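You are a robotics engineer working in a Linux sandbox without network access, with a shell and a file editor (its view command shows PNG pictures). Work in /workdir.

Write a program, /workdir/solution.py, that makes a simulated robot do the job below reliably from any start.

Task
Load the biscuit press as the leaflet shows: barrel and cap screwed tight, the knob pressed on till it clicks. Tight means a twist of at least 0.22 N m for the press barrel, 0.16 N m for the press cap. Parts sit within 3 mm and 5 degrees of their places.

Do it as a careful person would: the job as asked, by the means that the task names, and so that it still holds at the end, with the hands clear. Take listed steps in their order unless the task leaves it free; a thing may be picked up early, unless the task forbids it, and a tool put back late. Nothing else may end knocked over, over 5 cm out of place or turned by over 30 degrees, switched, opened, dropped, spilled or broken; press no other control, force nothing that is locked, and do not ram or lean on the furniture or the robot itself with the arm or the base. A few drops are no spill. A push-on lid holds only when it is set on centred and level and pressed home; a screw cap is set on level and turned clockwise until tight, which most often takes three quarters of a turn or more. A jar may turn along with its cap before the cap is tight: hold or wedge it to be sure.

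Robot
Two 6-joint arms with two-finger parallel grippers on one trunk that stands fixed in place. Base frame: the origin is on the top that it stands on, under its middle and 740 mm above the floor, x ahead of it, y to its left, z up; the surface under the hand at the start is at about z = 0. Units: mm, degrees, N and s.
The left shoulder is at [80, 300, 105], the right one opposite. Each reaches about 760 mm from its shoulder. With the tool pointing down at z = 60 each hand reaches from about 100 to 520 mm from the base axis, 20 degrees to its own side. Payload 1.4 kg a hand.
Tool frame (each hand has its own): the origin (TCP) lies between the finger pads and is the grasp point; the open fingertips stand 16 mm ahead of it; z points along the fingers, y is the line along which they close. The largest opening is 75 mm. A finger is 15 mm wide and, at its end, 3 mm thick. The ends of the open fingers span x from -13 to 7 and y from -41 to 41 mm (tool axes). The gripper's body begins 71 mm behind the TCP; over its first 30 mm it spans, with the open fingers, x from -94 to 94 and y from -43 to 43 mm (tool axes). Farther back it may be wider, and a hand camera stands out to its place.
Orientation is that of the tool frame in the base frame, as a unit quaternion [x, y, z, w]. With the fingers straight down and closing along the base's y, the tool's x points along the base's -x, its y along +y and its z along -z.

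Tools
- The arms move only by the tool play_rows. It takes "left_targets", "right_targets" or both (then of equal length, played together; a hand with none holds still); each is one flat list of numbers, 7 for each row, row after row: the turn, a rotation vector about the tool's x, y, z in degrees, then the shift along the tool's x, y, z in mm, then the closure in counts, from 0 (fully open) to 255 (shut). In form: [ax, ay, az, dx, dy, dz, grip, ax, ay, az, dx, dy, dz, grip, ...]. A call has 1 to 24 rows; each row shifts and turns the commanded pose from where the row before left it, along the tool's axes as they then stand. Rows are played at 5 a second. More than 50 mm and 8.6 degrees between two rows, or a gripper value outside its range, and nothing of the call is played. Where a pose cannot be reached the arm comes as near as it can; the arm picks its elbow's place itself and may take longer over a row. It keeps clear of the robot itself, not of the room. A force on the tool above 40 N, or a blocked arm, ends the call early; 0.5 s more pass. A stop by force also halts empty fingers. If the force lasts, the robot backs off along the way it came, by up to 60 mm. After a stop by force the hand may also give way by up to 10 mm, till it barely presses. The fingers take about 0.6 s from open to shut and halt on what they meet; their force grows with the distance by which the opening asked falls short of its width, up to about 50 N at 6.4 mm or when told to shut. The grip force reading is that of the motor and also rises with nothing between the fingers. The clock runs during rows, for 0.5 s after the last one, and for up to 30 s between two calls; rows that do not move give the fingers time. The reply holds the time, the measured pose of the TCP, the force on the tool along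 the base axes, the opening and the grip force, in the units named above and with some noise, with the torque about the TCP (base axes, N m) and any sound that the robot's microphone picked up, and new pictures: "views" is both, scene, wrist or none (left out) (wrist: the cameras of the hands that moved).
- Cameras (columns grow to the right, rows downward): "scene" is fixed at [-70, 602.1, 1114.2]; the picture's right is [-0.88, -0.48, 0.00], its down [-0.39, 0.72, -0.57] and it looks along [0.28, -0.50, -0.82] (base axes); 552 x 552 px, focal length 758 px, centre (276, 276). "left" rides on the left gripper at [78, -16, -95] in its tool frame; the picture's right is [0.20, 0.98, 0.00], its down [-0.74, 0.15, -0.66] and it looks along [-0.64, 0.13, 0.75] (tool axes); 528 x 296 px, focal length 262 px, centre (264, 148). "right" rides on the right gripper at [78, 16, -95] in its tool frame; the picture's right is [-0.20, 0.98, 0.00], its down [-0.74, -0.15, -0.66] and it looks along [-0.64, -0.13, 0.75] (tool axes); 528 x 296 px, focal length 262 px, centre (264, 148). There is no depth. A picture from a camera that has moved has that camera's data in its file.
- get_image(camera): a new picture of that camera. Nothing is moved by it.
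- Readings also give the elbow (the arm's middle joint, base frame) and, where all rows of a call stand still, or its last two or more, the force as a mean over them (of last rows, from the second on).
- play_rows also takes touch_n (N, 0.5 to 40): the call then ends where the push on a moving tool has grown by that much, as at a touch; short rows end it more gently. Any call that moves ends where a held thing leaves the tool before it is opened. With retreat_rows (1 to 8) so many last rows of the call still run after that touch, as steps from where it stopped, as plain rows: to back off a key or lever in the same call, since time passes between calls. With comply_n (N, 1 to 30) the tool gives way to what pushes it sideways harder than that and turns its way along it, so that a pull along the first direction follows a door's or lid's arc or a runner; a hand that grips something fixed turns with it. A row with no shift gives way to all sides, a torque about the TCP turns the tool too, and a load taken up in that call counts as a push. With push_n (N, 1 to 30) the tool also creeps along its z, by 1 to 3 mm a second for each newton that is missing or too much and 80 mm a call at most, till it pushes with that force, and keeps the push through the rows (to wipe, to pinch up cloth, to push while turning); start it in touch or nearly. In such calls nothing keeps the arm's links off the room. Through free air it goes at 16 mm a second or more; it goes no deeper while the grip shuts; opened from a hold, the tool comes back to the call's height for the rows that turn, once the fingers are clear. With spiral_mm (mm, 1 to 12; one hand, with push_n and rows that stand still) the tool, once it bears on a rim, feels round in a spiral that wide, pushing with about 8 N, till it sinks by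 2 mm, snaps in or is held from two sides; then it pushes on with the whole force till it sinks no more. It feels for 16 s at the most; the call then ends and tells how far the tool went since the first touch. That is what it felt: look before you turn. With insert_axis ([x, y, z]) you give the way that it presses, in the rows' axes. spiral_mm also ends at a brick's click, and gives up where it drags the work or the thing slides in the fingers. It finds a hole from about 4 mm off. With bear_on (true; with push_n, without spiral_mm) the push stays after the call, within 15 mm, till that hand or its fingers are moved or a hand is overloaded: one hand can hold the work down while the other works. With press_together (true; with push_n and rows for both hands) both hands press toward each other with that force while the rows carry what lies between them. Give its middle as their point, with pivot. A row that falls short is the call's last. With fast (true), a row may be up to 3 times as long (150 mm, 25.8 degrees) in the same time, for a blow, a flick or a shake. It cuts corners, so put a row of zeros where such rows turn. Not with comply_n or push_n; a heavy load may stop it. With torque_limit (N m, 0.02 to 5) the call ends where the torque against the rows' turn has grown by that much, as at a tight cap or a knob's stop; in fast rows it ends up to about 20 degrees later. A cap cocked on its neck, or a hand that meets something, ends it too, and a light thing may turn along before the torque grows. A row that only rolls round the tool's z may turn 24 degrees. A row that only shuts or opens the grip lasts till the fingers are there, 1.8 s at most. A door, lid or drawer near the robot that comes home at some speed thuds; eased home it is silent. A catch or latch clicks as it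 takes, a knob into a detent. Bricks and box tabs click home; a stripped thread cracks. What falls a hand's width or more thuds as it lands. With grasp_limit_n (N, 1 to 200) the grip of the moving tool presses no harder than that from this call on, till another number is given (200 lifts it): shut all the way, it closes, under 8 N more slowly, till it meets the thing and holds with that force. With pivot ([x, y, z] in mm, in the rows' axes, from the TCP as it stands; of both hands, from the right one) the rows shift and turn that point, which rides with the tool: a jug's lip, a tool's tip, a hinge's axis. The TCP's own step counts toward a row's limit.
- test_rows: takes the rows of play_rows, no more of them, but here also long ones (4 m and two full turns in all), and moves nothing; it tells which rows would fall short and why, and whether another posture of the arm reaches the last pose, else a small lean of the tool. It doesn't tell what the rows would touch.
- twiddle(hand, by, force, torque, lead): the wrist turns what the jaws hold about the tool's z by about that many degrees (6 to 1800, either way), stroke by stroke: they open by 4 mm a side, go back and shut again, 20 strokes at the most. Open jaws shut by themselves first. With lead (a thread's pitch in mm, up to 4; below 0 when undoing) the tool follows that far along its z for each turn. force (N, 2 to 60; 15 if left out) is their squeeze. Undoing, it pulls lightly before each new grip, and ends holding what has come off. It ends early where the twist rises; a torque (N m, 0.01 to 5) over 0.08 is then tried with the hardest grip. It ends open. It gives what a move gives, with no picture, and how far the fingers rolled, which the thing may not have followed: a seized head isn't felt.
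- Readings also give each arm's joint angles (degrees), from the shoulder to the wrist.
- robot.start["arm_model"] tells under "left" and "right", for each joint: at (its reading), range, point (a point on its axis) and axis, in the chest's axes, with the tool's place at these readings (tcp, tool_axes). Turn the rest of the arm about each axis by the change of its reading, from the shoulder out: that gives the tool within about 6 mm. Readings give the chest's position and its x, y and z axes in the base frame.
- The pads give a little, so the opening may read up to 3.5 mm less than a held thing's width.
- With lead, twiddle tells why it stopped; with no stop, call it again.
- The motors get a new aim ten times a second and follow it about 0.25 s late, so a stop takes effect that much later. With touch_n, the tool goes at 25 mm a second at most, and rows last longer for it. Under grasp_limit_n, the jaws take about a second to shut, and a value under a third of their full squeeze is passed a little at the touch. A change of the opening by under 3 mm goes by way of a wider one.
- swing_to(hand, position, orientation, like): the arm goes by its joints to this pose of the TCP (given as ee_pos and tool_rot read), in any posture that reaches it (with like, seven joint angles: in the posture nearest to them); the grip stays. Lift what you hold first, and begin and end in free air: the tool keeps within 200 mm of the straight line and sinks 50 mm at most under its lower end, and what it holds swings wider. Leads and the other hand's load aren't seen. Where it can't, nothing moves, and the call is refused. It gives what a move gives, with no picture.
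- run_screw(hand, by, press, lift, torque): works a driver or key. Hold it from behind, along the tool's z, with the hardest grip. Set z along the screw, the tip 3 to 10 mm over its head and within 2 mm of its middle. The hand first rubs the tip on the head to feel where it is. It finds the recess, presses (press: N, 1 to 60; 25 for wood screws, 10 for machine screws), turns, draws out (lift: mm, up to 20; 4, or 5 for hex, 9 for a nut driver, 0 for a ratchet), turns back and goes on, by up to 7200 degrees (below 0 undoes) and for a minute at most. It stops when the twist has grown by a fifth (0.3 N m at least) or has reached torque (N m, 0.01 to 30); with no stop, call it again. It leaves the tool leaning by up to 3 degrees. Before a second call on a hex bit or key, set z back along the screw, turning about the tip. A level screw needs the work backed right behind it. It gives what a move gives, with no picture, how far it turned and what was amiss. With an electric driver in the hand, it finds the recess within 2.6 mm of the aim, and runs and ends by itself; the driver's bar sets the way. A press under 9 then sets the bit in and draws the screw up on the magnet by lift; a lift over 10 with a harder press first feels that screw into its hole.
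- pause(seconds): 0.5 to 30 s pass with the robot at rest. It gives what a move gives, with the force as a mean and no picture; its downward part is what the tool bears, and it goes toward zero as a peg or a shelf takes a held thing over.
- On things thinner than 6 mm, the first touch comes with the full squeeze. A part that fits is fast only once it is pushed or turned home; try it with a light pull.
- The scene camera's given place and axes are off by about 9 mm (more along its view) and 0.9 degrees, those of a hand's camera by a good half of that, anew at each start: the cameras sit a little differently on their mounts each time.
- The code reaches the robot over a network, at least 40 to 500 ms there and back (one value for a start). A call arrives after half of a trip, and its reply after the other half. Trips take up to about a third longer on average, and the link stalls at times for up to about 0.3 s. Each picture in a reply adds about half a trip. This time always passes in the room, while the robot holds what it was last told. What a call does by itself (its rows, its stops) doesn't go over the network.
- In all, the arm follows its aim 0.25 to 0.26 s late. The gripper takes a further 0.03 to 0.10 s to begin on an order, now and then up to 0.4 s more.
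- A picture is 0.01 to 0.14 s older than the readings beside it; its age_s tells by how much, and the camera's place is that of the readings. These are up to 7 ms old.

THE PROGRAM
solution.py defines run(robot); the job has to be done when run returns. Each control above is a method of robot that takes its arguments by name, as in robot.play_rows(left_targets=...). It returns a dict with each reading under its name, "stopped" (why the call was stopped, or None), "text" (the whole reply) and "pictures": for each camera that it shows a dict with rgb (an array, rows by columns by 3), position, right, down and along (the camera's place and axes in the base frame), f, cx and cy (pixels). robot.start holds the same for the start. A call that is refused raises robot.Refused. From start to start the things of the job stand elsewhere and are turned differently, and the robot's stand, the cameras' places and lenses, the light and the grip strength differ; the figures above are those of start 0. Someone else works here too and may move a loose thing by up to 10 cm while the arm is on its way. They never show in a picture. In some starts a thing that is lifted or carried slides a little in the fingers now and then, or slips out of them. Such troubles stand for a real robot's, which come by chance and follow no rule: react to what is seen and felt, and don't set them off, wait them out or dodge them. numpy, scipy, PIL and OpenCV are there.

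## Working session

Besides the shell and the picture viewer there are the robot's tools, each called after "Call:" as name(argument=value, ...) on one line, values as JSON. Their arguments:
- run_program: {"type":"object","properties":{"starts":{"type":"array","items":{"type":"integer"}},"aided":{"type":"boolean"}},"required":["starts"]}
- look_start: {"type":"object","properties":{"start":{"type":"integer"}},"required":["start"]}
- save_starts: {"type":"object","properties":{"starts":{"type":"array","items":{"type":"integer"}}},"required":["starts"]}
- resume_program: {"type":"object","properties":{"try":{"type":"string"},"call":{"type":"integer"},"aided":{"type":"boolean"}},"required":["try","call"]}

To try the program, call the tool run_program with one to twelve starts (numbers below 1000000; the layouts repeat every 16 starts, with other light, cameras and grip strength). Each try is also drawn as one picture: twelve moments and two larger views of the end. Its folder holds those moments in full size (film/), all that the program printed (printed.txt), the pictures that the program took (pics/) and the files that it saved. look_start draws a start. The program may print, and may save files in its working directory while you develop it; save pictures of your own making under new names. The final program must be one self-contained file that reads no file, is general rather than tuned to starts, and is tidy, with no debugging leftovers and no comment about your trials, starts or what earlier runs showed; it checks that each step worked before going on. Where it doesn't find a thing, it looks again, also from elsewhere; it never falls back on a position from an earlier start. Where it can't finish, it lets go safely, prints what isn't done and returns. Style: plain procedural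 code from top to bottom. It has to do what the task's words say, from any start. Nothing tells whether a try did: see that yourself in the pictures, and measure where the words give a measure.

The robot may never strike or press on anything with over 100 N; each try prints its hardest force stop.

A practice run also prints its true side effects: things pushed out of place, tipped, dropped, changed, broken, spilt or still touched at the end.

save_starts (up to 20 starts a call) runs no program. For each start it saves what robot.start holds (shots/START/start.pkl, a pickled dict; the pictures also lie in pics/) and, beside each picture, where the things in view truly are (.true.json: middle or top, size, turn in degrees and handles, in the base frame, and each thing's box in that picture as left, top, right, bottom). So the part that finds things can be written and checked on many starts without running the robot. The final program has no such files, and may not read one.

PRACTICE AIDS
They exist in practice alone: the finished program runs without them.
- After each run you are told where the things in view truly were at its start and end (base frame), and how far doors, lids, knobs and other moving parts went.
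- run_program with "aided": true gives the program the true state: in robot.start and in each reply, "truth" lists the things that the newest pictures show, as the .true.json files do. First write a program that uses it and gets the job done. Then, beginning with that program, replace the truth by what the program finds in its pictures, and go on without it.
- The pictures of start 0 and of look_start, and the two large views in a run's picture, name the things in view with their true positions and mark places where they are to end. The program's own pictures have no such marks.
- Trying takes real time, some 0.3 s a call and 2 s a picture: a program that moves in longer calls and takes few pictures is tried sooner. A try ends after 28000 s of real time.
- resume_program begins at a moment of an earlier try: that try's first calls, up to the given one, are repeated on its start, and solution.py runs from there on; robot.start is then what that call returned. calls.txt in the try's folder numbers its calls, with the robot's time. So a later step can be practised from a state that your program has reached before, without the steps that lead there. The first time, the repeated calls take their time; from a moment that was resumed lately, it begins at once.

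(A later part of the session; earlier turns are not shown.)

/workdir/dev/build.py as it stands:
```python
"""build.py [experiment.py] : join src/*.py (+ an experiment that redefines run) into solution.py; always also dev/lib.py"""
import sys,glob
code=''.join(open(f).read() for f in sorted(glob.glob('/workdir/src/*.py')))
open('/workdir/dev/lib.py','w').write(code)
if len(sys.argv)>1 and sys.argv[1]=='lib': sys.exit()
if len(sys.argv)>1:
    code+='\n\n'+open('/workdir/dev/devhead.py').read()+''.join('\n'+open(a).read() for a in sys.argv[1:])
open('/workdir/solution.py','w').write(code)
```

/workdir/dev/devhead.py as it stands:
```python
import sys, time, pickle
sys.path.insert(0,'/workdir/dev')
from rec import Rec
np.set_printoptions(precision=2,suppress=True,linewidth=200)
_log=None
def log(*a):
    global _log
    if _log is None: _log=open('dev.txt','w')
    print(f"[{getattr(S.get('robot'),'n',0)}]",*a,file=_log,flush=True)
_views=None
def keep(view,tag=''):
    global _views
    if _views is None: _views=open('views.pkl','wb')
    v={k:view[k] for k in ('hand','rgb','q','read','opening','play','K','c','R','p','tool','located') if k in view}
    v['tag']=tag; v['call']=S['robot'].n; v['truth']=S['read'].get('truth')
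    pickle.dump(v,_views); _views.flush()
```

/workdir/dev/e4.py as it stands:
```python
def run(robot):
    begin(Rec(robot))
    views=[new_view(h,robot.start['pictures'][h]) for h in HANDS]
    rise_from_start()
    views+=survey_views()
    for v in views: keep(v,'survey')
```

View /tmp/m.png

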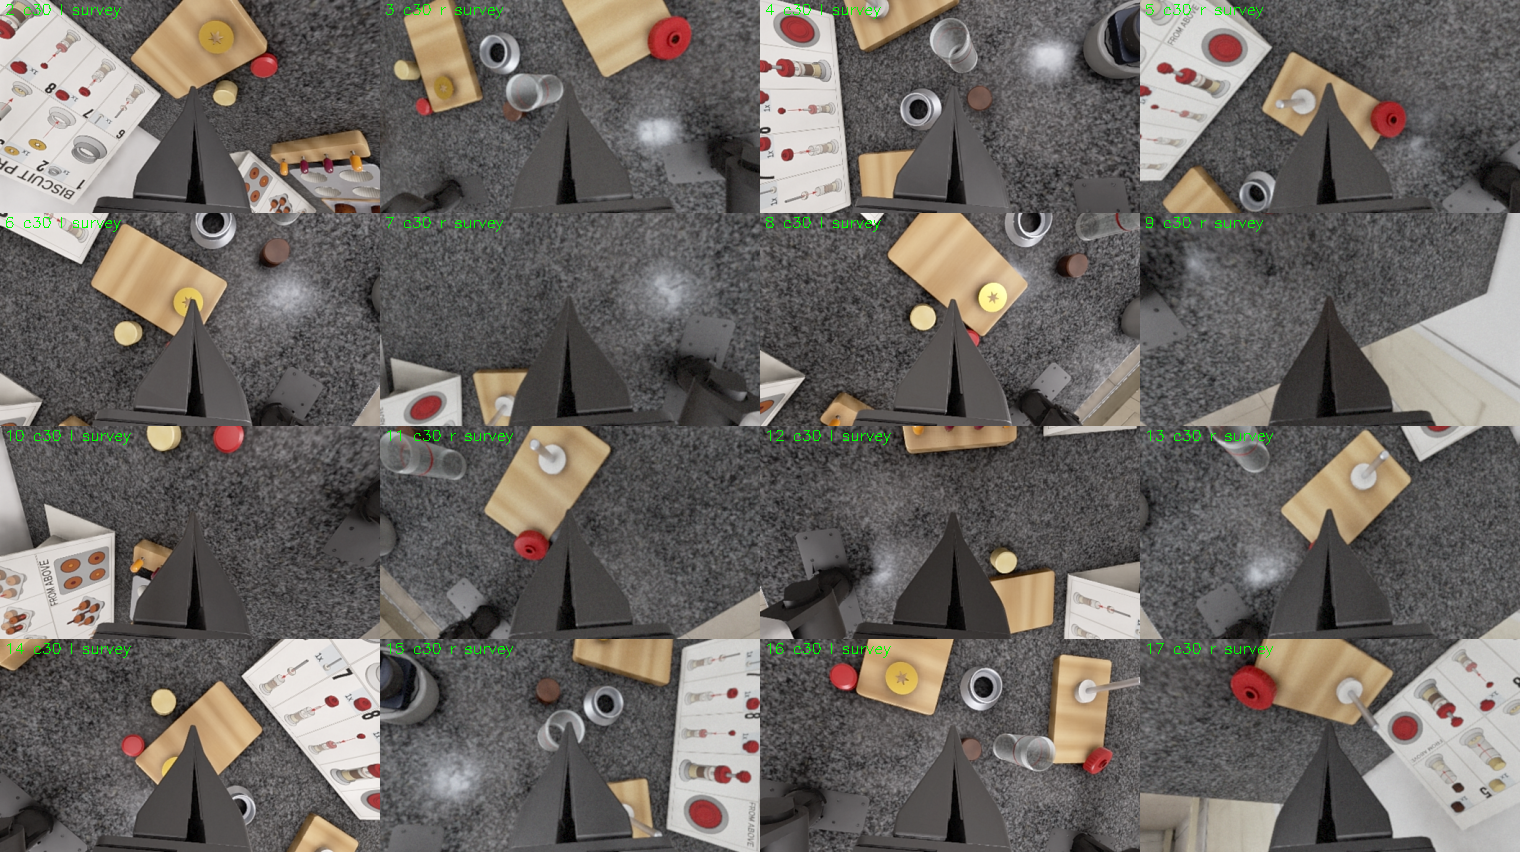

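```bash
cd /workdir; sed -i 's/^PARKED = .*/PARKED = np.array([-15.0, -32.0, 98.0, 74.0, 90.0, 0.0])/' src/60_survey.py; cd dev; python3 build.py e4.py
```

```text
(no output)
```

Call:
run_program(starts=[33,34,35,36,37,38,39,40,41,42,46,47], aided=true)

```text
start 33: the program ran to its end; ended at 51 s after 30 calls; force stops 0; side effects: none; picture: runs/010_start33/film.png
truly, at the start (base frame, mm): press foot ring middle [221.0, -108.0, 15.0], turned 98.0 degrees; star disc middle [231.0, 102.0, 31.0], turned -91.0 degrees; plain dough roll middle [224.0, 4.0, 15.0], turned -71.0 degrees; cocoa dough roll middle [288.0, 207.0, 15.0], turned -81.0 degrees; press plunger middle [366.0, -337.0, 53.0], turned -108.0 degrees; press barrel middle [316.0, -129.0, 55.0], turned -5.0 degrees; press cap middle [373.0, -27.0, 12.0], turned 8.0 degrees; plunger knob middle [396.0, -130.0, 13.0], turned 65.0 degrees; press parts board middle [305.0, -240.0, 9.0], turned -90.0 degrees; apple juice pipette middle [330.0, 430.0, 37.0], turned -90.0 degrees; grape juice pipette middle [286.0, 429.0, 37.0], turned -90.0 degrees; pipette rack middle [265.0, 430.0, 15.0], turned -90.0 degrees; grape juice pipette middle [242.0, 431.0, 37.0], turned -90.0 degrees; dough board middle [299.0, 101.0, 15.0], turned -91.0 degrees; apple juice pipette middle [198.0, 429.0, 37.0], turned -90.0 degrees; biscuit press leaflet middle [563.0, -44.0, 133.0], turned -90.0 degrees
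truly, at the end (base frame, mm): press foot ring middle [221.0, -108.0, 15.0], turned 98.0 degrees; star disc middle [231.0, 102.0, 31.0], turned -91.0 degrees; plain dough roll middle [224.0, 4.0, 15.0], turned -71.0 degrees; cocoa dough roll middle [288.0, 207.0, 15.0], turned -81.0 degrees; press plunger middle [366.0, -337.0, 53.0], turned -108.0 degrees; press barrel middle [316.0, -129.0, 55.0], turned -5.0 degrees; press cap middle [373.0, -27.0, 12.0], turned 8.0 degrees; plunger knob middle [396.0, -130.0, 13.0], turned 65.0 degrees; grape juice pipette middle [242.0, 431.0, 37.0], turned -90.0 degrees; grape juice pipette middle [286.0, 429.0, 37.0], turned -90.0 degrees; apple juice pipette middle [198.0, 429.0, 37.0], turned -90.0 degrees; apple juice pipette middle [330.0, 430.0, 37.0], turned -90.0 degrees; pipette rack middle [265.0, 430.0, 15.0], turned -90.0 degrees; press parts board middle [305.0, -240.0, 9.0], turned -90.0 degrees; four cup tin middle [265.0, 575.0, 14.0], turned -90.0 degrees; dough board middle [299.0, 101.0, 15.0], turned -91.0 degrees

start 34: the program ran to its end; ended at 51 s after 30 calls; force stops 0; side effects: none; picture: runs/010_start34/film.png
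truly, at the start (base frame, mm): press foot ring middle [136.0, 69.0, 15.0], turned 2.0 degrees; star disc middle [182.0, 219.0, 31.0], turned -96.0 degrees; plain dough roll middle [245.0, 320.0, 21.0], turned 174.0 degrees; cocoa dough roll middle [114.0, 192.0, 15.0], turned 104.0 degrees; press plunger middle [374.0, 62.0, 53.0], turned -176.0 degrees; press barrel middle [196.0, -146.0, 73.0], turned -161.0 degrees; press cap middle [90.0, -103.0, 12.0], turned 160.0 degrees; plunger knob middle [350.0, -84.0, 13.0], turned -47.0 degrees; press parts board middle [265.0, -176.0, 9.0], turned -87.0 degrees; dough board middle [250.0, 212.0, 15.0], turned -96.0 degrees; biscuit press leaflet middle [519.0, 30.0, 133.0], turned -92.0 degrees; grape juice pipette middle [236.0, 529.0, 37.0], turned -90.0 degrees; pipette rack middle [215.0, 530.0, 15.0], turned -90.0 degrees; grape juice pipette middle [192.0, 531.0, 37.0], turned -90.0 degrees; apple juice pipette middle [148.0, 529.0, 37.0], turned -90.0 degrees; four cup tin middle [215.0, 675.0, 14.0], turned -90.0 degrees
truly, at the end (base frame, mm): press foot ring middle [136.0, 69.0, 15.0], turned 2.0 degrees; star disc middle [182.0, 219.0, 31.0], turned -96.0 degrees; plain dough roll middle [245.0, 320.0, 21.0], turned 174.0 degrees; cocoa dough roll middle [114.0, 192.0, 15.0], turned 104.0 degrees; press plunger middle [374.0, 62.0, 53.0], turned -176.0 degrees; press barrel middle [196.0, -146.0, 73.0], turned -161.0 degrees; press cap middle [90.0, -103.0, 12.0], turned 160.0 degrees; plunger knob middle [350.0, -84.0, 13.0], turned -47.0 degrees; grape juice pipette middle [236.0, 529.0, 37.0], turned -90.0 degrees; apple juice pipette middle [280.0, 530.0, 37.0], turned -90.0 degrees; dough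 board middle [250.0, 212.0, 15.0], turned -96.0 degrees; grape juice pipette middle [192.0, 531.0, 37.0], turned -90.0 degrees; apple juice pipette middle [148.0, 529.0, 37.0], turned -90.0 degrees; pipette rack middle [215.0, 530.0, 15.0], turned -90.0 degrees; press parts board middle [265.0, -176.0, 9.0], turned -87.0 degrees; four cup tin middle [215.0, 675.0, 14.0], turned -90.0 degrees

start 35: the program ran to its end; ended at 51 s after 30 calls; force stops 0; side effects: none; picture: runs/010_start35/film.png
truly, at the start (base frame, mm): press foot ring middle [243.0, 10.0, 15.0], turned 44.0 degrees; star disc middle [201.0, 213.0, 31.0], turned -98.0 degrees; plain dough roll middle [140.0, 60.0, 15.0], turned -176.0 degrees; cocoa dough roll middle [100.0, 178.0, 15.0], turned -32.0 degrees; press plunger middle [233.0, -136.0, 71.0], turned 47.0 degrees; press barrel middle [354.0, -27.0, 55.0], turned -19.0 degrees; press cap middle [246.0, -251.0, 12.0], turned -43.0 degrees; plunger knob middle [220.0, 303.0, 13.0], turned 15.0 degrees; dough board middle [269.0, 203.0, 15.0], turned -98.0 degrees; press parts board middle [255.0, -140.0, 9.0], turned -90.0 degrees; biscuit press leaflet middle [519.0, -7.0, 133.0], turned -92.0 degrees; cake feeding leaflet middle [464.0, 725.0, 133.0], turned -90.0 degrees
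truly, at the end (base frame, mm): press foot ring middle [243.0, 10.0, 15.0], turned 44.0 degrees; star disc middle [201.0, 213.0, 31.0], turned -98.0 degrees; plain dough roll middle [140.0, 60.0, 15.0], turned -176.0 degrees; cocoa dough roll middle [100.0, 178.0, 15.0], turned -32.0 degrees; press plunger middle [233.0, -136.0, 71.0], turned 47.0 degrees; press barrel middle [354.0, -27.0, 55.0], turned -19.0 degrees; press cap middle [246.0, -251.0, 12.0], turned -43.0 degrees; plunger knob middle [220.0, 303.0, 13.0], turned 15.0 degrees; dough board middle [269.0, 203.0, 15.0], turned -98.0 degrees; press parts board middle [255.0, -140.0, 9.0], turned -90.0 degrees

start 36: the program ran to its end; ended at 59 s after 30 calls; force stops 0; side effects: none; picture: runs/010_start36/film.png
truly, at the start (base frame, mm): press foot ring middle [364.0, -15.0, 15.0], turned -78.0 degrees; star disc middle [280.0, 138.0, 31.0], turned -79.0 degrees; plain dough roll middle [492.0, 101.0, 21.0], turned 78.0 degrees; cocoa dough roll middle [456.0, -92.0, 15.0], turned 109.0 degrees; press plunger middle [207.0, -151.0, 53.0], turned -128.0 degrees; press barrel middle [386.0, -295.0, 55.0], turned 106.0 degrees; press cap middle [312.0, -132.0, 30.0], turned 78.0 degrees; plunger knob middle [264.0, -49.0, 13.0], turned 42.0 degrees; press parts board middle [355.0, -190.0, 9.0], turned -90.0 degrees; dough board middle [347.0, 151.0, 15.0], turned -79.0 degrees; apple juice pipette middle [380.0, 480.0, 37.0], turned -90.0 degrees; pipette rack middle [315.0, 480.0, 15.0], turned -90.0 degrees; biscuit press leaflet middle [615.0, -4.0, 133.0], turned -89.0 degrees; cake feeding leaflet middle [564.0, 675.0, 133.0], turned -90.0 degrees
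truly, at the end (base frame, mm): press foot ring middle [364.0, -15.0, 15.0], turned -78.0 degrees; star disc middle [280.0, 138.0, 31.0], turned -79.0 degrees; plain dough roll middle [492.0, 101.0, 21.0], turned 78.0 degrees; cocoa dough roll middle [456.0, -92.0, 15.0], turned 109.0 degrees; press plunger middle [207.0, -151.0, 53.0], turned -128.0 degrees; press barrel middle [386.0, -295.0, 55.0], turned 106.0 degrees; press cap middle [312.0, -132.0, 30.0], turned 78.0 degrees; plunger knob middle [264.0, -49.0, 13.0], turned 42.0 degrees; pipette rack middle [315.0, 480.0, 15.0], turned -90.0 degrees; press parts board middle [355.0, -190.0, 9.0], turned -90.0 degrees; dough board middle [347.0, 151.0, 15.0], turned -79.0 degrees

start 37: the program ran to its end; ended at 51 s after 30 calls; force stops 0; side effects: none; picture: runs/010_start37/film.png
truly, at the start (base frame, mm): press foot ring middle [261.0, 52.0, 15.0], turned 179.0 degrees; star disc middle [234.0, 237.0, 31.0], turned -80.0 degrees; plain dough roll middle [336.0, 293.0, 33.0], turned 112.0 degrees; cocoa dough roll middle [265.0, 132.0, 21.0], turned -173.0 degrees; press plunger middle [414.0, -20.0, 53.0], turned -45.0 degrees; press barrel middle [147.0, -84.0, 55.0], turned 99.0 degrees; press cap middle [245.0, -269.0, 25.0], turned -116.0 degrees; plunger knob middle [246.0, -155.0, 31.0], turned 162.0 degrees; dough board middle [301.0, 248.0, 15.0], turned -80.0 degrees; press parts board middle [310.0, -189.0, 9.0], turned -89.0 degrees; pipette rack middle [265.0, 530.0, 15.0], turned -90.0 degrees; biscuit press leaflet middle [583.0, 36.0, 133.0], turned -90.0 degrees; four cup tin middle [265.0, 675.0, 14.0], turned -90.0 degrees; cake feeding leaflet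 middle [514.0, 725.0, 133.0], turned -90.0 degrees
truly, at the end (base frame, mm): press foot ring middle [261.0, 52.0, 15.0], turned 179.0 degrees; star disc middle [234.0, 237.0, 31.0], turned -80.0 degrees; plain dough roll middle [336.0, 293.0, 33.0], turned 112.0 degrees; cocoa dough roll middle [265.0, 132.0, 21.0], turned -173.0 degrees; press plunger middle [414.0, -20.0, 53.0], turned -45.0 degrees; press barrel middle [147.0, -84.0, 55.0], turned 99.0 degrees; press cap middle [245.0, -269.0, 25.0], turned -116.0 degrees; plunger knob middle [246.0, -155.0, 31.0], turned 162.0 degrees; apple juice pipette middle [198.0, 529.0, 37.0], turned -90.0 degrees; dough board middle [301.0, 248.0, 15.0], turned -80.0 degrees; pipette rack middle [265.0, 530.0, 15.0], turned -90.0 degrees; press parts board middle [310.0, -189.0, 9.0], turned -89.0 degrees

start 38: the program ran to its end; ended at 54 s after 30 calls; force stops 0; side effects: none; picture: runs/010_start38/film.png
truly, at the start (base frame, mm): press foot ring middle [228.0, 14.0, 15.0], turned -39.0 degrees; star disc middle [233.0, 206.0, 31.0], turned -91.0 degrees; plain dough roll middle [142.0, 215.0, 15.0], turned 155.0 degrees; cocoa dough roll middle [261.0, 118.0, 15.0], turned -139.0 degrees; press plunger middle [158.0, -137.0, 53.0], turned 52.0 degrees; press barrel middle [293.0, -247.0, 55.0], turned 165.0 degrees; press cap middle [372.0, 26.0, 12.0], turned 31.0 degrees; plunger knob middle [324.0, -8.0, 13.0], turned -122.0 degrees; dough board middle [301.0, 205.0, 15.0], turned -91.0 degrees; biscuit press leaflet middle [554.0, 146.0, 133.0], turned -90.0 degrees; press parts board middle [305.0, -140.0, 9.0], turned -90.0 degrees; apple juice pipette middle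 [330.0, 530.0, 37.0], turned -90.0 degrees; grape juice pipette middle [286.0, 529.0, 37.0], turned -90.0 degrees; pipette rack middle [265.0, 530.0, 15.0], turned -90.0 degrees; four cup tin middle [265.0, 675.0, 14.0], turned -90.0 degrees; cake feeding leaflet middle [514.0, 725.0, 133.0], turned -90.0 degrees
truly, at the end (base frame, mm): press foot ring middle [228.0, 14.0, 15.0], turned -39.0 degrees; star disc middle [233.0, 206.0, 31.0], turned -91.0 degrees; plain dough roll middle [142.0, 215.0, 15.0], turned 155.0 degrees; cocoa dough roll middle [261.0, 118.0, 15.0], turned -139.0 degrees; press plunger middle [158.0, -137.0, 53.0], turned 52.0 degrees; press barrel middle [293.0, -247.0, 55.0], turned 165.0 degrees; press cap middle [372.0, 26.0, 12.0], turned 31.0 degrees; plunger knob middle [324.0, -8.0, 13.0], turned -122.0 degrees; grape juice pipette middle [242.0, 531.0, 37.0], turned -90.0 degrees; grape juice pipette middle [286.0, 529.0, 37.0], turned -90.0 degrees; apple juice pipette middle [198.0, 529.0, 37.0], turned -90.0 degrees; apple juice pipette middle [330.0, 530.0, 37.0], turned -90.0 degrees; dough board middle [301.0, 205.0, 15.0], turned -91.0 degrees; pipette rack middle [265.0, 530.0, 15.0], turned -90.0 degrees; press parts board middle [305.0, -140.0, 9.0], turned -90.0 degrees; biscuit press leaflet middle [554.0, 146.0, 133.0], turned -90.0 degrees

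start 39: the program ran to its end; ended at 53 s after 30 calls; force stops 0; side effects: none; picture: runs/010_start39/film.png
truly, at the start (base frame, mm): press foot ring middle [280.0, 19.0, 15.0], turned 151.0 degrees; star disc middle [281.0, 180.0, 31.0], turned -80.0 degrees; plain dough roll middle [491.0, 162.0, 21.0], turned 88.0 degrees; cocoa dough roll middle [382.0, 39.0, 15.0], turned 168.0 degrees; press plunger middle [306.0, -191.0, 71.0], turned -42.0 degrees; press barrel middle [442.0, 10.0, 26.0], turned -21.0 degrees; press cap middle [215.0, -187.0, 12.0], turned -31.0 degrees; plunger knob middle [357.0, -86.0, 31.0], turned -180.0 degrees; dough board middle [348.0, 192.0, 15.0], turned -80.0 degrees; press parts board middle [355.0, -147.0, 9.0], turned -89.0 degrees; apple juice pipette middle [380.0, 530.0, 37.0], turned -90.0 degrees; grape juice pipette middle [336.0, 529.0, 37.0], turned -90.0 degrees; grape juice pipette middle [292.0, 531.0, 37.0], turned -90.0 degrees; pipette rack middle [315.0, 530.0, 15.0], turned -90.0 degrees; biscuit press leaflet middle [610.0, 30.0, 133.0], turned -90.0 degrees; four cup tin middle [315.0, 675.0, 14.0], turned -90.0 degrees
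truly, at the end (base frame, mm): press foot ring middle [280.0, 19.0, 15.0], turned 151.0 degrees; star disc middle [281.0, 180.0, 31.0], turned -80.0 degrees; plain dough roll middle [491.0, 162.0, 21.0], turned 88.0 degrees; cocoa dough roll middle [382.0, 39.0, 15.0], turned 168.0 degrees; press plunger middle [306.0, -191.0, 71.0], turned -42.0 degrees; press barrel middle [442.0, 10.0, 26.0], turned -21.0 degrees; press cap middle [215.0, -187.0, 12.0], turned -31.0 degrees; plunger knob middle [357.0, -86.0, 31.0], turned -180.0 degrees; apple juice pipette middle [248.0, 529.0, 37.0], turned -90.0 degrees; grape juice pipette middle [292.0, 531.0, 37.0], turned -90.0 degrees; grape juice pipette middle [336.0, 529.0, 37.0], turned -90.0 degrees; apple juice pipette middle [380.0, 530.0, 37.0], turned -90.0 degrees; pipette rack middle [315.0, 530.0, 15.0], turned -90.0 degrees; dough board middle [348.0, 192.0, 15.0], turned -80.0 degrees; press parts board middle [355.0, -147.0, 9.0], turned -89.0 degrees; four cup tin middle [315.0, 675.0, 14.0], turned -90.0 degrees

start 40: the program ran to its end; ended at 51 s after 30 calls; force stops 0; side effects: none; picture: runs/010_start40/film.png
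truly, at the start (base frame, mm): press foot ring middle [315.0, -121.0, 15.0], turned 92.0 degrees; star disc middle [295.0, 88.0, 31.0], turned -100.0 degrees; plain dough roll middle [360.0, 76.0, 33.0], turned -83.0 degrees; cocoa dough roll middle [462.0, -145.0, 15.0], turned -15.0 degrees; press plunger middle [442.0, -391.0, 53.0], turned -8.0 degrees; press barrel middle [305.0, -430.0, 26.0], turned 170.0 degrees; press cap middle [259.0, -222.0, 25.0], turned -104.0 degrees; plunger knob middle [371.0, -11.0, 16.0], turned 39.0 degrees; press parts board middle [360.0, -287.0, 9.0], turned -100.0 degrees; apple juice pipette middle [380.0, 430.0, 37.0], turned -90.0 degrees; grape juice pipette middle [336.0, 429.0, 37.0], turned -90.0 degrees; pipette rack middle [315.0, 430.0, 15.0], turned -90.0 degrees; dough board middle [362.0, 75.0, 15.0], turned -100.0 degrees; biscuit press leaflet middle [612.0, -22.0, 133.0], turned -90.0 degrees; cake feeding leaflet middle [564.0, 625.0, 133.0], turned -90.0 degrees
truly, at the end (base frame, mm): press foot ring middle [315.0, -121.0, 15.0], turned 92.0 degrees; star disc middle [295.0, 88.0, 31.0], turned -100.0 degrees; plain dough roll middle [360.0, 76.0, 33.0], turned -83.0 degrees; cocoa dough roll middle [462.0, -145.0, 15.0], turned -15.0 degrees; press plunger middle [442.0, -391.0, 53.0], turned -8.0 degrees; press barrel middle [305.0, -430.0, 26.0], turned 170.0 degrees; press cap middle [259.0, -222.0, 25.0], turned -104.0 degrees; plunger knob middle [371.0, -11.0, 16.0], turned 39.0 degrees; press parts board middle [360.0, -287.0, 9.0], turned -100.0 degrees; dough board middle [362.0, 75.0, 15.0], turned -100.0 degrees

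start 41: the program ran to its end; ended at 58 s after 30 calls; force stops 0; side effects: none; picture: runs/010_start41/film.png
truly, at the start (base frame, mm): press foot ring middle [334.0, 67.0, 15.0], turned -80.0 degrees; star disc middle [286.0, 238.0, 31.0], turned -94.0 degrees; plain dough roll middle [389.0, -78.0, 15.0], turned -153.0 degrees; cocoa dough roll middle [429.0, -146.0, 33.0], turned 146.0 degrees; press plunger middle [228.0, 74.0, 53.0], turned -62.0 degrees; press barrel middle [255.0, -36.0, 55.0], turned -76.0 degrees; press cap middle [454.0, -242.0, 22.0], turned -153.0 degrees; plunger knob middle [473.0, 141.0, 16.0], turned 80.0 degrees; dough board middle [354.0, 234.0, 15.0], turned -94.0 degrees; press parts board middle [362.0, -177.0, 9.0], turned -75.0 degrees; pipette rack middle [315.0, 530.0, 15.0], turned -90.0 degrees; biscuit press leaflet middle [619.0, 24.0, 133.0], turned -87.0 degrees
truly, at the end (base frame, mm): press foot ring middle [334.0, 67.0, 15.0], turned -80.0 degrees; star disc middle [286.0, 238.0, 31.0], turned -94.0 degrees; plain dough roll middle [389.0, -78.0, 15.0], turned -153.0 degrees; cocoa dough roll middle [429.0, -146.0, 33.0], turned 146.0 degrees; press plunger middle [228.0, 74.0, 53.0], turned -62.0 degrees; press barrel middle [255.0, -36.0, 55.0], turned -76.0 degrees; press cap middle [454.0, -242.0, 22.0], turned -153.0 degrees; plunger knob middle [473.0, 141.0, 16.0], turned 80.0 degrees; dough board middle [354.0, 234.0, 15.0], turned -94.0 degrees; press parts board middle [362.0, -177.0, 9.0], turned -75.0 degrees

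start 42: the program ran to its end; ended at 58 s after 30 calls; force stops 0; side effects: none; picture: runs/010_start42/film.png
truly, at the start (base frame, mm): press foot ring middle [329.0, 139.0, 15.0], turned -25.0 degrees; star disc middle [300.0, 332.0, 31.0], turned -84.0 degrees; plain dough roll middle [462.0, 205.0, 15.0], turned 92.0 degrees; cocoa dough roll middle [208.0, 65.0, 15.0], turned -138.0 degrees; press plunger middle [266.0, -112.0, 71.0], turned 177.0 degrees; press barrel middle [447.0, -218.0, 26.0], turned 176.0 degrees; press cap middle [331.0, -33.0, 30.0], turned 38.0 degrees; plunger knob middle [460.0, 344.0, 31.0], turned -145.0 degrees; dough board middle [368.0, 339.0, 15.0], turned -84.0 degrees; press parts board middle [371.0, -62.0, 9.0], turned -98.0 degrees; biscuit press leaflet middle [621.0, 122.0, 133.0], turned -89.0 degrees; apple juice pipette middle [380.0, 630.0, 37.0], turned -90.0 degrees; grape juice pipette middle [336.0, 629.0, 37.0], turned -90.0 degrees; grape juice pipette middle [292.0, 631.0, 37.0], turned -90.0 degrees; pipette rack middle [315.0, 630.0, 15.0], turned -90.0 degrees
truly, at the end (base frame, mm): press foot ring middle [329.0, 139.0, 15.0], turned -25.0 degrees; star disc middle [300.0, 332.0, 31.0], turned -84.0 degrees; cocoa dough roll middle [208.0, 65.0, 15.0], turned -138.0 degrees; press plunger middle [266.0, -112.0, 71.0], turned 177.0 degrees; press barrel middle [447.0, -218.0, 26.0], turned 176.0 degrees; press cap middle [331.0, -33.0, 30.0], turned 38.0 degrees; plunger knob middle [460.0, 344.0, 31.0], turned -145.0 degrees; dough board middle [368.0, 339.0, 15.0], turned -84.0 degrees; apple juice pipette middle [248.0, 629.0, 37.0], turned -90.0 degrees; grape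 juice pipette middle [292.0, 631.0, 37.0], turned -90.0 degrees; grape juice pipette middle [336.0, 629.0, 37.0], turned -90.0 degrees; apple juice pipette middle [380.0, 630.0, 37.0], turned -90.0 degrees; pipette rack middle [315.0, 630.0, 15.0], turned -90.0 degrees; press parts board middle [371.0, -62.0, 9.0], turned -98.0 degrees

start 46: the program ran to its end; ended at 53 s after 30 calls; force stops 0; side effects: none; picture: runs/010_start46/film.png
truly, at the start (base frame, mm): press foot ring middle [184.0, -11.0, 15.0], turned -83.0 degrees; star disc middle [249.0, 201.0, 31.0], turned -59.0 degrees; cocoa dough roll middle [153.0, 79.0, 15.0], turned -174.0 degrees; press plunger middle [138.0, -104.0, 53.0], turned 2.0 degrees; press barrel middle [338.0, -247.0, 55.0], turned 152.0 degrees; press cap middle [194.0, -192.0, 24.0], turned -7.0 degrees; plunger knob middle [220.0, 320.0, 13.0], turned 144.0 degrees; dough board middle [307.0, 236.0, 15.0], turned -59.0 degrees; press parts board middle [305.0, -140.0, 9.0], turned -90.0 degrees; biscuit press leaflet middle [583.0, 124.0, 133.0], turned -90.0 degrees; apple juice pipette middle [330.0, 530.0, 37.0], turned -90.0 degrees; grape juice pipette middle [286.0, 529.0, 37.0], turned -90.0 degrees; pipette rack middle [265.0, 530.0, 15.0], turned -90.0 degrees; cake feeding leaflet middle [514.0, 725.0, 133.0], turned -90.0 degrees
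truly, at the end (base frame, mm): press foot ring middle [184.0, -11.0, 15.0], turned -83.0 degrees; star disc middle [249.0, 201.0, 31.0], turned -59.0 degrees; plain dough roll middle [378.0, -41.0, 15.0], turned 125.0 degrees; cocoa dough roll middle [153.0, 79.0, 15.0], turned -174.0 degrees; press plunger middle [138.0, -104.0, 53.0], turned 2.0 degrees; press barrel middle [338.0, -247.0, 55.0], turned 152.0 degrees; press cap middle [194.0, -192.0, 24.0], turned -7.0 degrees; plunger knob middle [220.0, 320.0, 13.0], turned 144.0 degrees; grape juice pipette middle [286.0, 529.0, 37.0], turned -90.0 degrees; apple juice pipette middle [330.0, 530.0, 37.0], turned -90.0 degrees; dough board middle [307.0, 236.0, 15.0], turned -59.0 degrees; pipette rack middle [265.0, 530.0, 15.0], turned -90.0 degrees; press parts board middle [305.0, -140.0, 9.0], turned -90.0 degrees; biscuit press leaflet middle [583.0, 124.0, 133.0], turned -90.0 degrees

start 47: the program ran to its end; ended at 53 s after 30 calls; force stops 0; side effects: none; picture: runs/010_start47/film.png
truly, at the start (base frame, mm): press foot ring middle [307.0, 73.0, 15.0], turned 94.0 degrees; star disc middle [187.0, 250.0, 31.0], turned -90.0 degrees; plain dough roll middle [356.0, 351.0, 15.0], turned 134.0 degrees; cocoa dough roll middle [100.0, -27.0, 15.0], turned 123.0 degrees; press plunger middle [214.0, -162.0, 71.0], turned 30.0 degrees; press barrel middle [361.0, -129.0, 73.0], turned -54.0 degrees; press cap middle [123.0, 65.0, 12.0], turned 119.0 degrees; plunger knob middle [193.0, 110.0, 13.0], turned -160.0 degrees; dough board middle [255.0, 250.0, 15.0], turned -90.0 degrees; press parts board middle [256.0, -129.0, 9.0], turned -88.0 degrees; biscuit press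 leaflet middle [519.0, 19.0, 133.0], turned -88.0 degrees; grape juice pipette middle [236.0, 579.0, 37.0], turned -90.0 degrees; pipette rack middle [215.0, 580.0, 15.0], turned -90.0 degrees; grape juice pipette middle [192.0, 581.0, 37.0], turned -90.0 degrees; apple juice pipette middle [148.0, 579.0, 37.0], turned -90.0 degrees
truly, at the end (base frame, mm): press foot ring middle [307.0, 73.0, 15.0], turned 94.0 degrees; star disc middle [187.0, 250.0, 31.0], turned -90.0 degrees; plain dough roll middle [356.0, 351.0, 15.0], turned 134.0 degrees; cocoa dough roll middle [100.0, -27.0, 15.0], turned 123.0 degrees; press plunger middle [214.0, -162.0, 71.0], turned 30.0 degrees; press barrel middle [361.0, -129.0, 73.0], turned -54.0 degrees; press cap middle [123.0, 65.0, 12.0], turned 119.0 degrees; plunger knob middle [193.0, 110.0, 13.0], turned -160.0 degrees; dough board middle [255.0, 250.0, 15.0], turned -90.0 degrees; grape juice pipette middle [236.0, 579.0, 37.0], turned -90.0 degrees; apple juice pipette middle [280.0, 580.0, 37.0], turned -90.0 degrees; grape juice pipette middle [192.0, 581.0, 37.0], turned -90.0 degrees; pipette rack middle [215.0, 580.0, 15.0], turned -90.0 degrees; press parts board middle [256.0, -129.0, 9.0], turned -88.0 degrees; four cup tin middle [215.0, 725.0, 14.0], turned -90.0 degrees; biscuit press leaflet middle [519.0, 19.0, 133.0], turned -88.0 degrees
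```

```bash
cd /workdir; ls; ls dev dev/src runs | head -100; wc -l dev/src/*
```

```text
dev
pics
runs
shots
solution.py
src
start0
dev:
__pycache__
build.py
cache
cover.py
devhead.py
e1.py
e2.py
e3.py
e4.py
exp_common.py
fing.py
fit0.py
fit1.py
fit2.py
fit3.py
kin.py
kin0.py
lib.py
mont.py
offl.py
ortho.py
prof.py
rec.py
t1.py
t2.py
t3.py
t4.py
t5.py
t6.py
t7.py
t8.py
tab0.py
vw.py
zoom.py

runs:
002_start11
003_start3
004_start3
004_start4
004_start8
005_start3
006_start3
007_start16
007_start17
007_start18
007_start20
007_start21
007_start22
007_start23
007_start24
008_start25
008_start26
008_start27
008_start28
008_start29
008_start30
008_start31
009_start32
010_start33
010_start34
010_start35
010_start36
010_start37
010_start38
010_start39
010_start40
010_start41
010_start42
010_start46
010_start47ls: cannot access 'dev/src': No such file or directory
wc: 'dev/src/*': No such file or directory
```

```bash
cd /workdir/dev; cat src/00* src/10_arm.py src/20_move.py 2>/dev/null
```

```text
(no output)
```

```bash
cd /workdir; wc -l src/*; cat src/0* src/10_arm.py src/20_move.py 2>/dev/null
```

```text
  181 src/10_arm.py
   71 src/20_move.py
  105 src/25_edges.py
  275 src/30_table.py
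  183 src/40_shapes.py
  131 src/50_room.py
  206 src/55_find.py
   30 src/60_survey.py
 1182 total
"""Load the biscuit press.

The hand cameras are calibrated on the speckle of the table top. The parts are
found by fitting their round shapes to the pictures, stood upright where need
be, and put together in the leaflet's order, each step checked by eye or feel.
"""
from functools import cache

import cv2
import numpy as np
from scipy.linalg import block_diag
from scipy.spatial.distance import cdist
from scipy.spatial.transform import Rotation

HANDS = ("left", "right")
SIDE = {"left": 1.0, "right": -1.0}
OTHER = {"left": "right", "right": "left"}
UP = np.array([0.0, 0.0, 1.0])
DOWN = np.diag([-1.0, 1.0, -1.0])

S = {}  # all that the program knows: the robot, its calibration, the things


class Trouble(Exception):
    """A step did not work out."""


# ---------------------------------------------------------------- geometry

def rot(degrees):
    return cv2.Rodrigues(np.radians(np.asarray(degrees, float)))[0]


def rotvec(matrix):
    return Rotation.from_matrix(matrix).as_rotvec(degrees=True)


def norm(v):
    return float(np.linalg.norm(v))


def unit(v):
    return np.asarray(v, float) / max(norm(v), 1e-9)


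def angle(a, b):
    return float(np.degrees(np.arccos(np.clip(unit(a) @ unit(b), -1, 1))))


def turn_onto(a, b):
    """The shortest turn that takes direction a to direction b."""
    return rot(unit(np.cross(a, b)) * angle(a, b))


def level(bearing):
    return np.array([np.cos(np.radians(bearing)), np.sin(np.radians(bearing)), 0.0])


def bearing_of(v):
    return float(np.degrees(np.arctan2(v[1], v[0])))


def across(axis):
    """Two directions square to an axis and to each other."""
    a = unit(np.cross(axis, UP if abs(axis[2]) < 0.9 else [1.0, 0.0, 0.0]))
    return a, np.cross(axis, a)


def facing(bearing, lean=0.0, bank=0.0):
    """Fingers down, the camera looking along a bearing; lean raises its gaze."""
    return rot([0, 0, bearing]) @ rot([bank, 0, 0]) @ rot([0, -lean, 0]) @ DOWN


# -------------------------------------------------------------- kinematics

JOINT_LOW = np.array([-148.0, -88.0, 2.0, -88.0, 2.0, -118.0])
JOINT_HIGH = np.array([173.0, 118.0, 175.0, 88.0, 178.0, 118.0])
JOINT_ZERO = np.array([0.0, 0.0, 90.0, 90.0, 90.0, 0.0])
JOINT_POINTS = np.array([[0, 0, 0], [20, 0, 105], [20, 0, 369], [265, 0, 429],
                         [265, 0, 355], [265, 0, 355]], float)
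TCP_AT_ZERO = np.array([221.0, 0.0, 188.7])
WRIST_IN_TOOL = np.array([-44.0, 0.0, -166.3])

# How an arm differs from its readings: joint offsets (6), the camera's shift (3)
# and turn (3) on its mount, the give of the joints under weight (3), and the
# tilt (2) and shift (3) of the arm's foot.
ERROR_MEAN = np.array([0] * 12 + [0.35, 0, 0.9, 0, -0.8, 0, 0, -2.0])
ERROR_SPREAD = np.array([2, 0.7, 0.8, 3, 2, 3, 5, 3, 5, 0.5, 0.5, 0.5,
                         0.15, 0.25, 0.2, 0.1, 0.7, 0.5, 0.5, 2.0])
PLAY_SPREAD = np.array([0.1, 0.06, 0.06, 0.12, 0.12, 0.12])


def foot(hand):
    return np.array([60.0, 300.0 * SIDE[hand], 0.0])


def forward(hand, q):
    """The tool's pose at these joint angles (one set or many), and each joint's place and axis."""
    s, turns = SIDE[hand], np.radians(q - JOINT_ZERO)[..., None, None]
    axes = np.array([[0, 0, -s], [0, 1, 0], [0, 1, 0], [0, 1, 0], [s, 0, 0], [0, 0, s]], float)
    R, t, joints = np.eye(3) + 0 * turns[..., 0, :, :], foot(hand), []
    for k, (point, axis) in enumerate(zip(JOINT_POINTS, axes)):
        (x, y, z), turn, place = axis, turns[..., k, :, :], R @ point + t
        skew = np.array([[0, -z, y], [z, 0, -x], [-y, x, 0]])
        joints.append((place, R @ axis))
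        R = R @ (np.eye(3) + np.sin(turn) * skew + (1 - np.cos(turn)) * (skew @ skew))
        t = place - R @ point
    return R @ TCP_AT_ZERO + t, R @ DOWN, joints


def inverse(hand, p, R):
    """The joint angles for a tool pose, or None where it is out of reach."""
    wrist = p + R @ WRIST_IN_TOOL - foot(hand) - JOINT_POINTS[1, 2] * UP
    yaw = bearing_of(wrist)
    local = rot([0, 0, -yaw]) @ R
    pitch = np.arctan2(-local[0, 2], -local[2, 2])
    side = np.degrees(np.arcsin(np.clip(local[1, 2], -1, 1)))
    rest = (rot([0, np.degrees(pitch), 0]) @ rot([side, 0, 0])).T @ local @ DOWN
    out = np.hypot(wrist[0], wrist[1]) - 20 + 74 * np.sin(pitch)
    high = wrist[2] + 74 * np.cos(pitch)
    upper, fore = 264.0, np.hypot(245, 60)
    cosine = (out ** 2 + high ** 2 - upper ** 2 - fore ** 2) / (2 * upper * fore)
    if abs(cosine) > 0.97:
        return None
    bend = np.arccos(cosine)
    shoulder = np.degrees(np.arctan2(out, high) - np.arctan2(fore * np.sin(bend), upper + fore * cosine))
    elbow = np.degrees(bend - np.arctan2(245, 60)) + 90
    s = SIDE[hand]
    return np.array([-s * yaw, shoulder, elbow, np.degrees(pitch) - shoulder - elbow + 180,
                     90 + s * side, s * bearing_of(rest[:, 0])])


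def joint_errors(hand, q, error):
    p, R, joints = forward(hand, q)
    weight = p + R @ [-40, 0, -110]
    levers = [(weight - at)[..., 0] * axis[..., 1] - (weight - at)[..., 1] * axis[..., 0] for at, axis in joints]
    load = np.stack(levers, -1) / 300
    give = np.r_[0, error[12:15], 0.2, 0] * load + np.array([0, 0, 0, 0.1, 0.12, 0.05]) * np.tanh(load / 0.02)
    return error[:6] + give


def true_pose(hand, p, R, q, error, play):
    """Where the tool truly is when it reads (p, R) at joint angles q."""
    p0, R0, _ = forward(hand, q)
    p1, R1, _ = forward(hand, q + joint_errors(hand, q, error) + play)
    tilt = rot([error[15], error[16], 0])
    p1 = p1 + R1 @ R0.T @ (p - p0)
    return foot(hand) + tilt @ (p1 - foot(hand)) + error[17:20], tilt @ R1 @ R0.T @ R


def joints_for(hand, p, R):
    """The joint readings at which the tool truly has this pose, or None."""
    error = S["error"][hand]
    tilt = rot([error[15], error[16], 0])
    q = inverse(hand, foot(hand) + tilt.T @ (p - error[17:20] - foot(hand)), tilt.T @ R)
    if q is None:
        return None
    return q - joint_errors(hand, q - error[:6], error) - S["play"][hand]


def joint_room(q):
    """Degrees to the nearest end of a joint's range."""
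    return -99.0 if q is None else float(min((q - JOINT_LOW).min(), (JOINT_HIGH - q).min()))


def read_joints(hand):
    return np.delete(np.array(S["read"][hand + "_joint angles"], float), 2)


def read_pose(hand):
    read = S["read"]
    return np.array(read[hand + "_ee_pos"], float), Rotation.from_quat(read[hand + "_tool_rot"]).as_matrix()


def tool(hand):
    """The tool's true pose now."""
    return true_pose(hand, *read_pose(hand), read_joints(hand), S["error"][hand], S["play"][hand])


def opening(hand):
    return float(S["read"][hand + "_width"])


# ------------------------------------------------------------------ motion

def call(name, **arguments):
    reply = getattr(S["robot"], name)(**arguments)
    S["read"].update({k: v for k, v in reply.items() if k != "pictures"})
    return reply


def counts(width):
    return float(np.clip(255 * (1 - width / 75), 0, 255))


def rows_through(hand, poses, step):
    """Rows that lead the aim through these poses (as read), in even steps."""
    rows, (p0, R0) = [], S["aim"][hand]
    for p1, R1 in poses:
        turn = rotvec(R0.T @ R1)
        n = int(max(1, np.ceil(norm(turn) / 8), np.ceil(norm(p1 - p0) / step)))
        for i in range(n):
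            shift = (R0 @ rot(turn * i / n)).T @ (p1 - p0) / n
            rows.append([*(turn / n), *shift, S["grip"][hand]])
        p0, R0 = p1, R1
    S["aim"][hand] = (p0, R0)
    return rows


def still(hand, n=1):
    return [[0.0] * 6 + [S["grip"][hand]]] * n


def play(rows, **options):
    """Play rows for one hand or both; the reply of the last call."""
    n = max(len(r) for r in rows.values())
    rows = {hand: r + still(hand, n - len(r)) for hand, r in rows.items()}
    for i in range(0, n, 24):
        targets = {hand + "_targets": [float(x) for row in r[i:i + 24] for x in row] for hand, r in rows.items()}
        reply = call("play_rows", **targets, **options)
        if reply["stopped"]:
            for hand in rows:
                S["aim"][hand] = read_pose(hand)
            break
    return reply


def as_read(hand, p, R):
    q = joints_for(hand, p, R)
    if joint_room(q) < -3:
        raise Trouble("a pose is out of the %s arm's reach" % hand)
    return forward(hand, q)[:2]


def move(hand, p, R, step=25.0, **options):
    """Move the tool in a straight line to a true pose."""
    return play({hand: rows_through(hand, [as_read(hand, p, R)], step)}, **options)


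def settle(hand, p, R, within=0.6, tries=4):
    """Take out what the soft joints leave short of a pose in free air."""
    for _ in range(tries):
        p0, R0 = tool(hand)
        if norm(p - p0) < within and norm(rotvec(R0.T @ R)) < within:
            return
        S["aim"][hand] = read_pose(hand)
        move(hand, p, R)


def set_jaws(hand, width, **options):
    S["grip"][hand] = counts(width)
    return play({hand: still(hand)}, **options)
```

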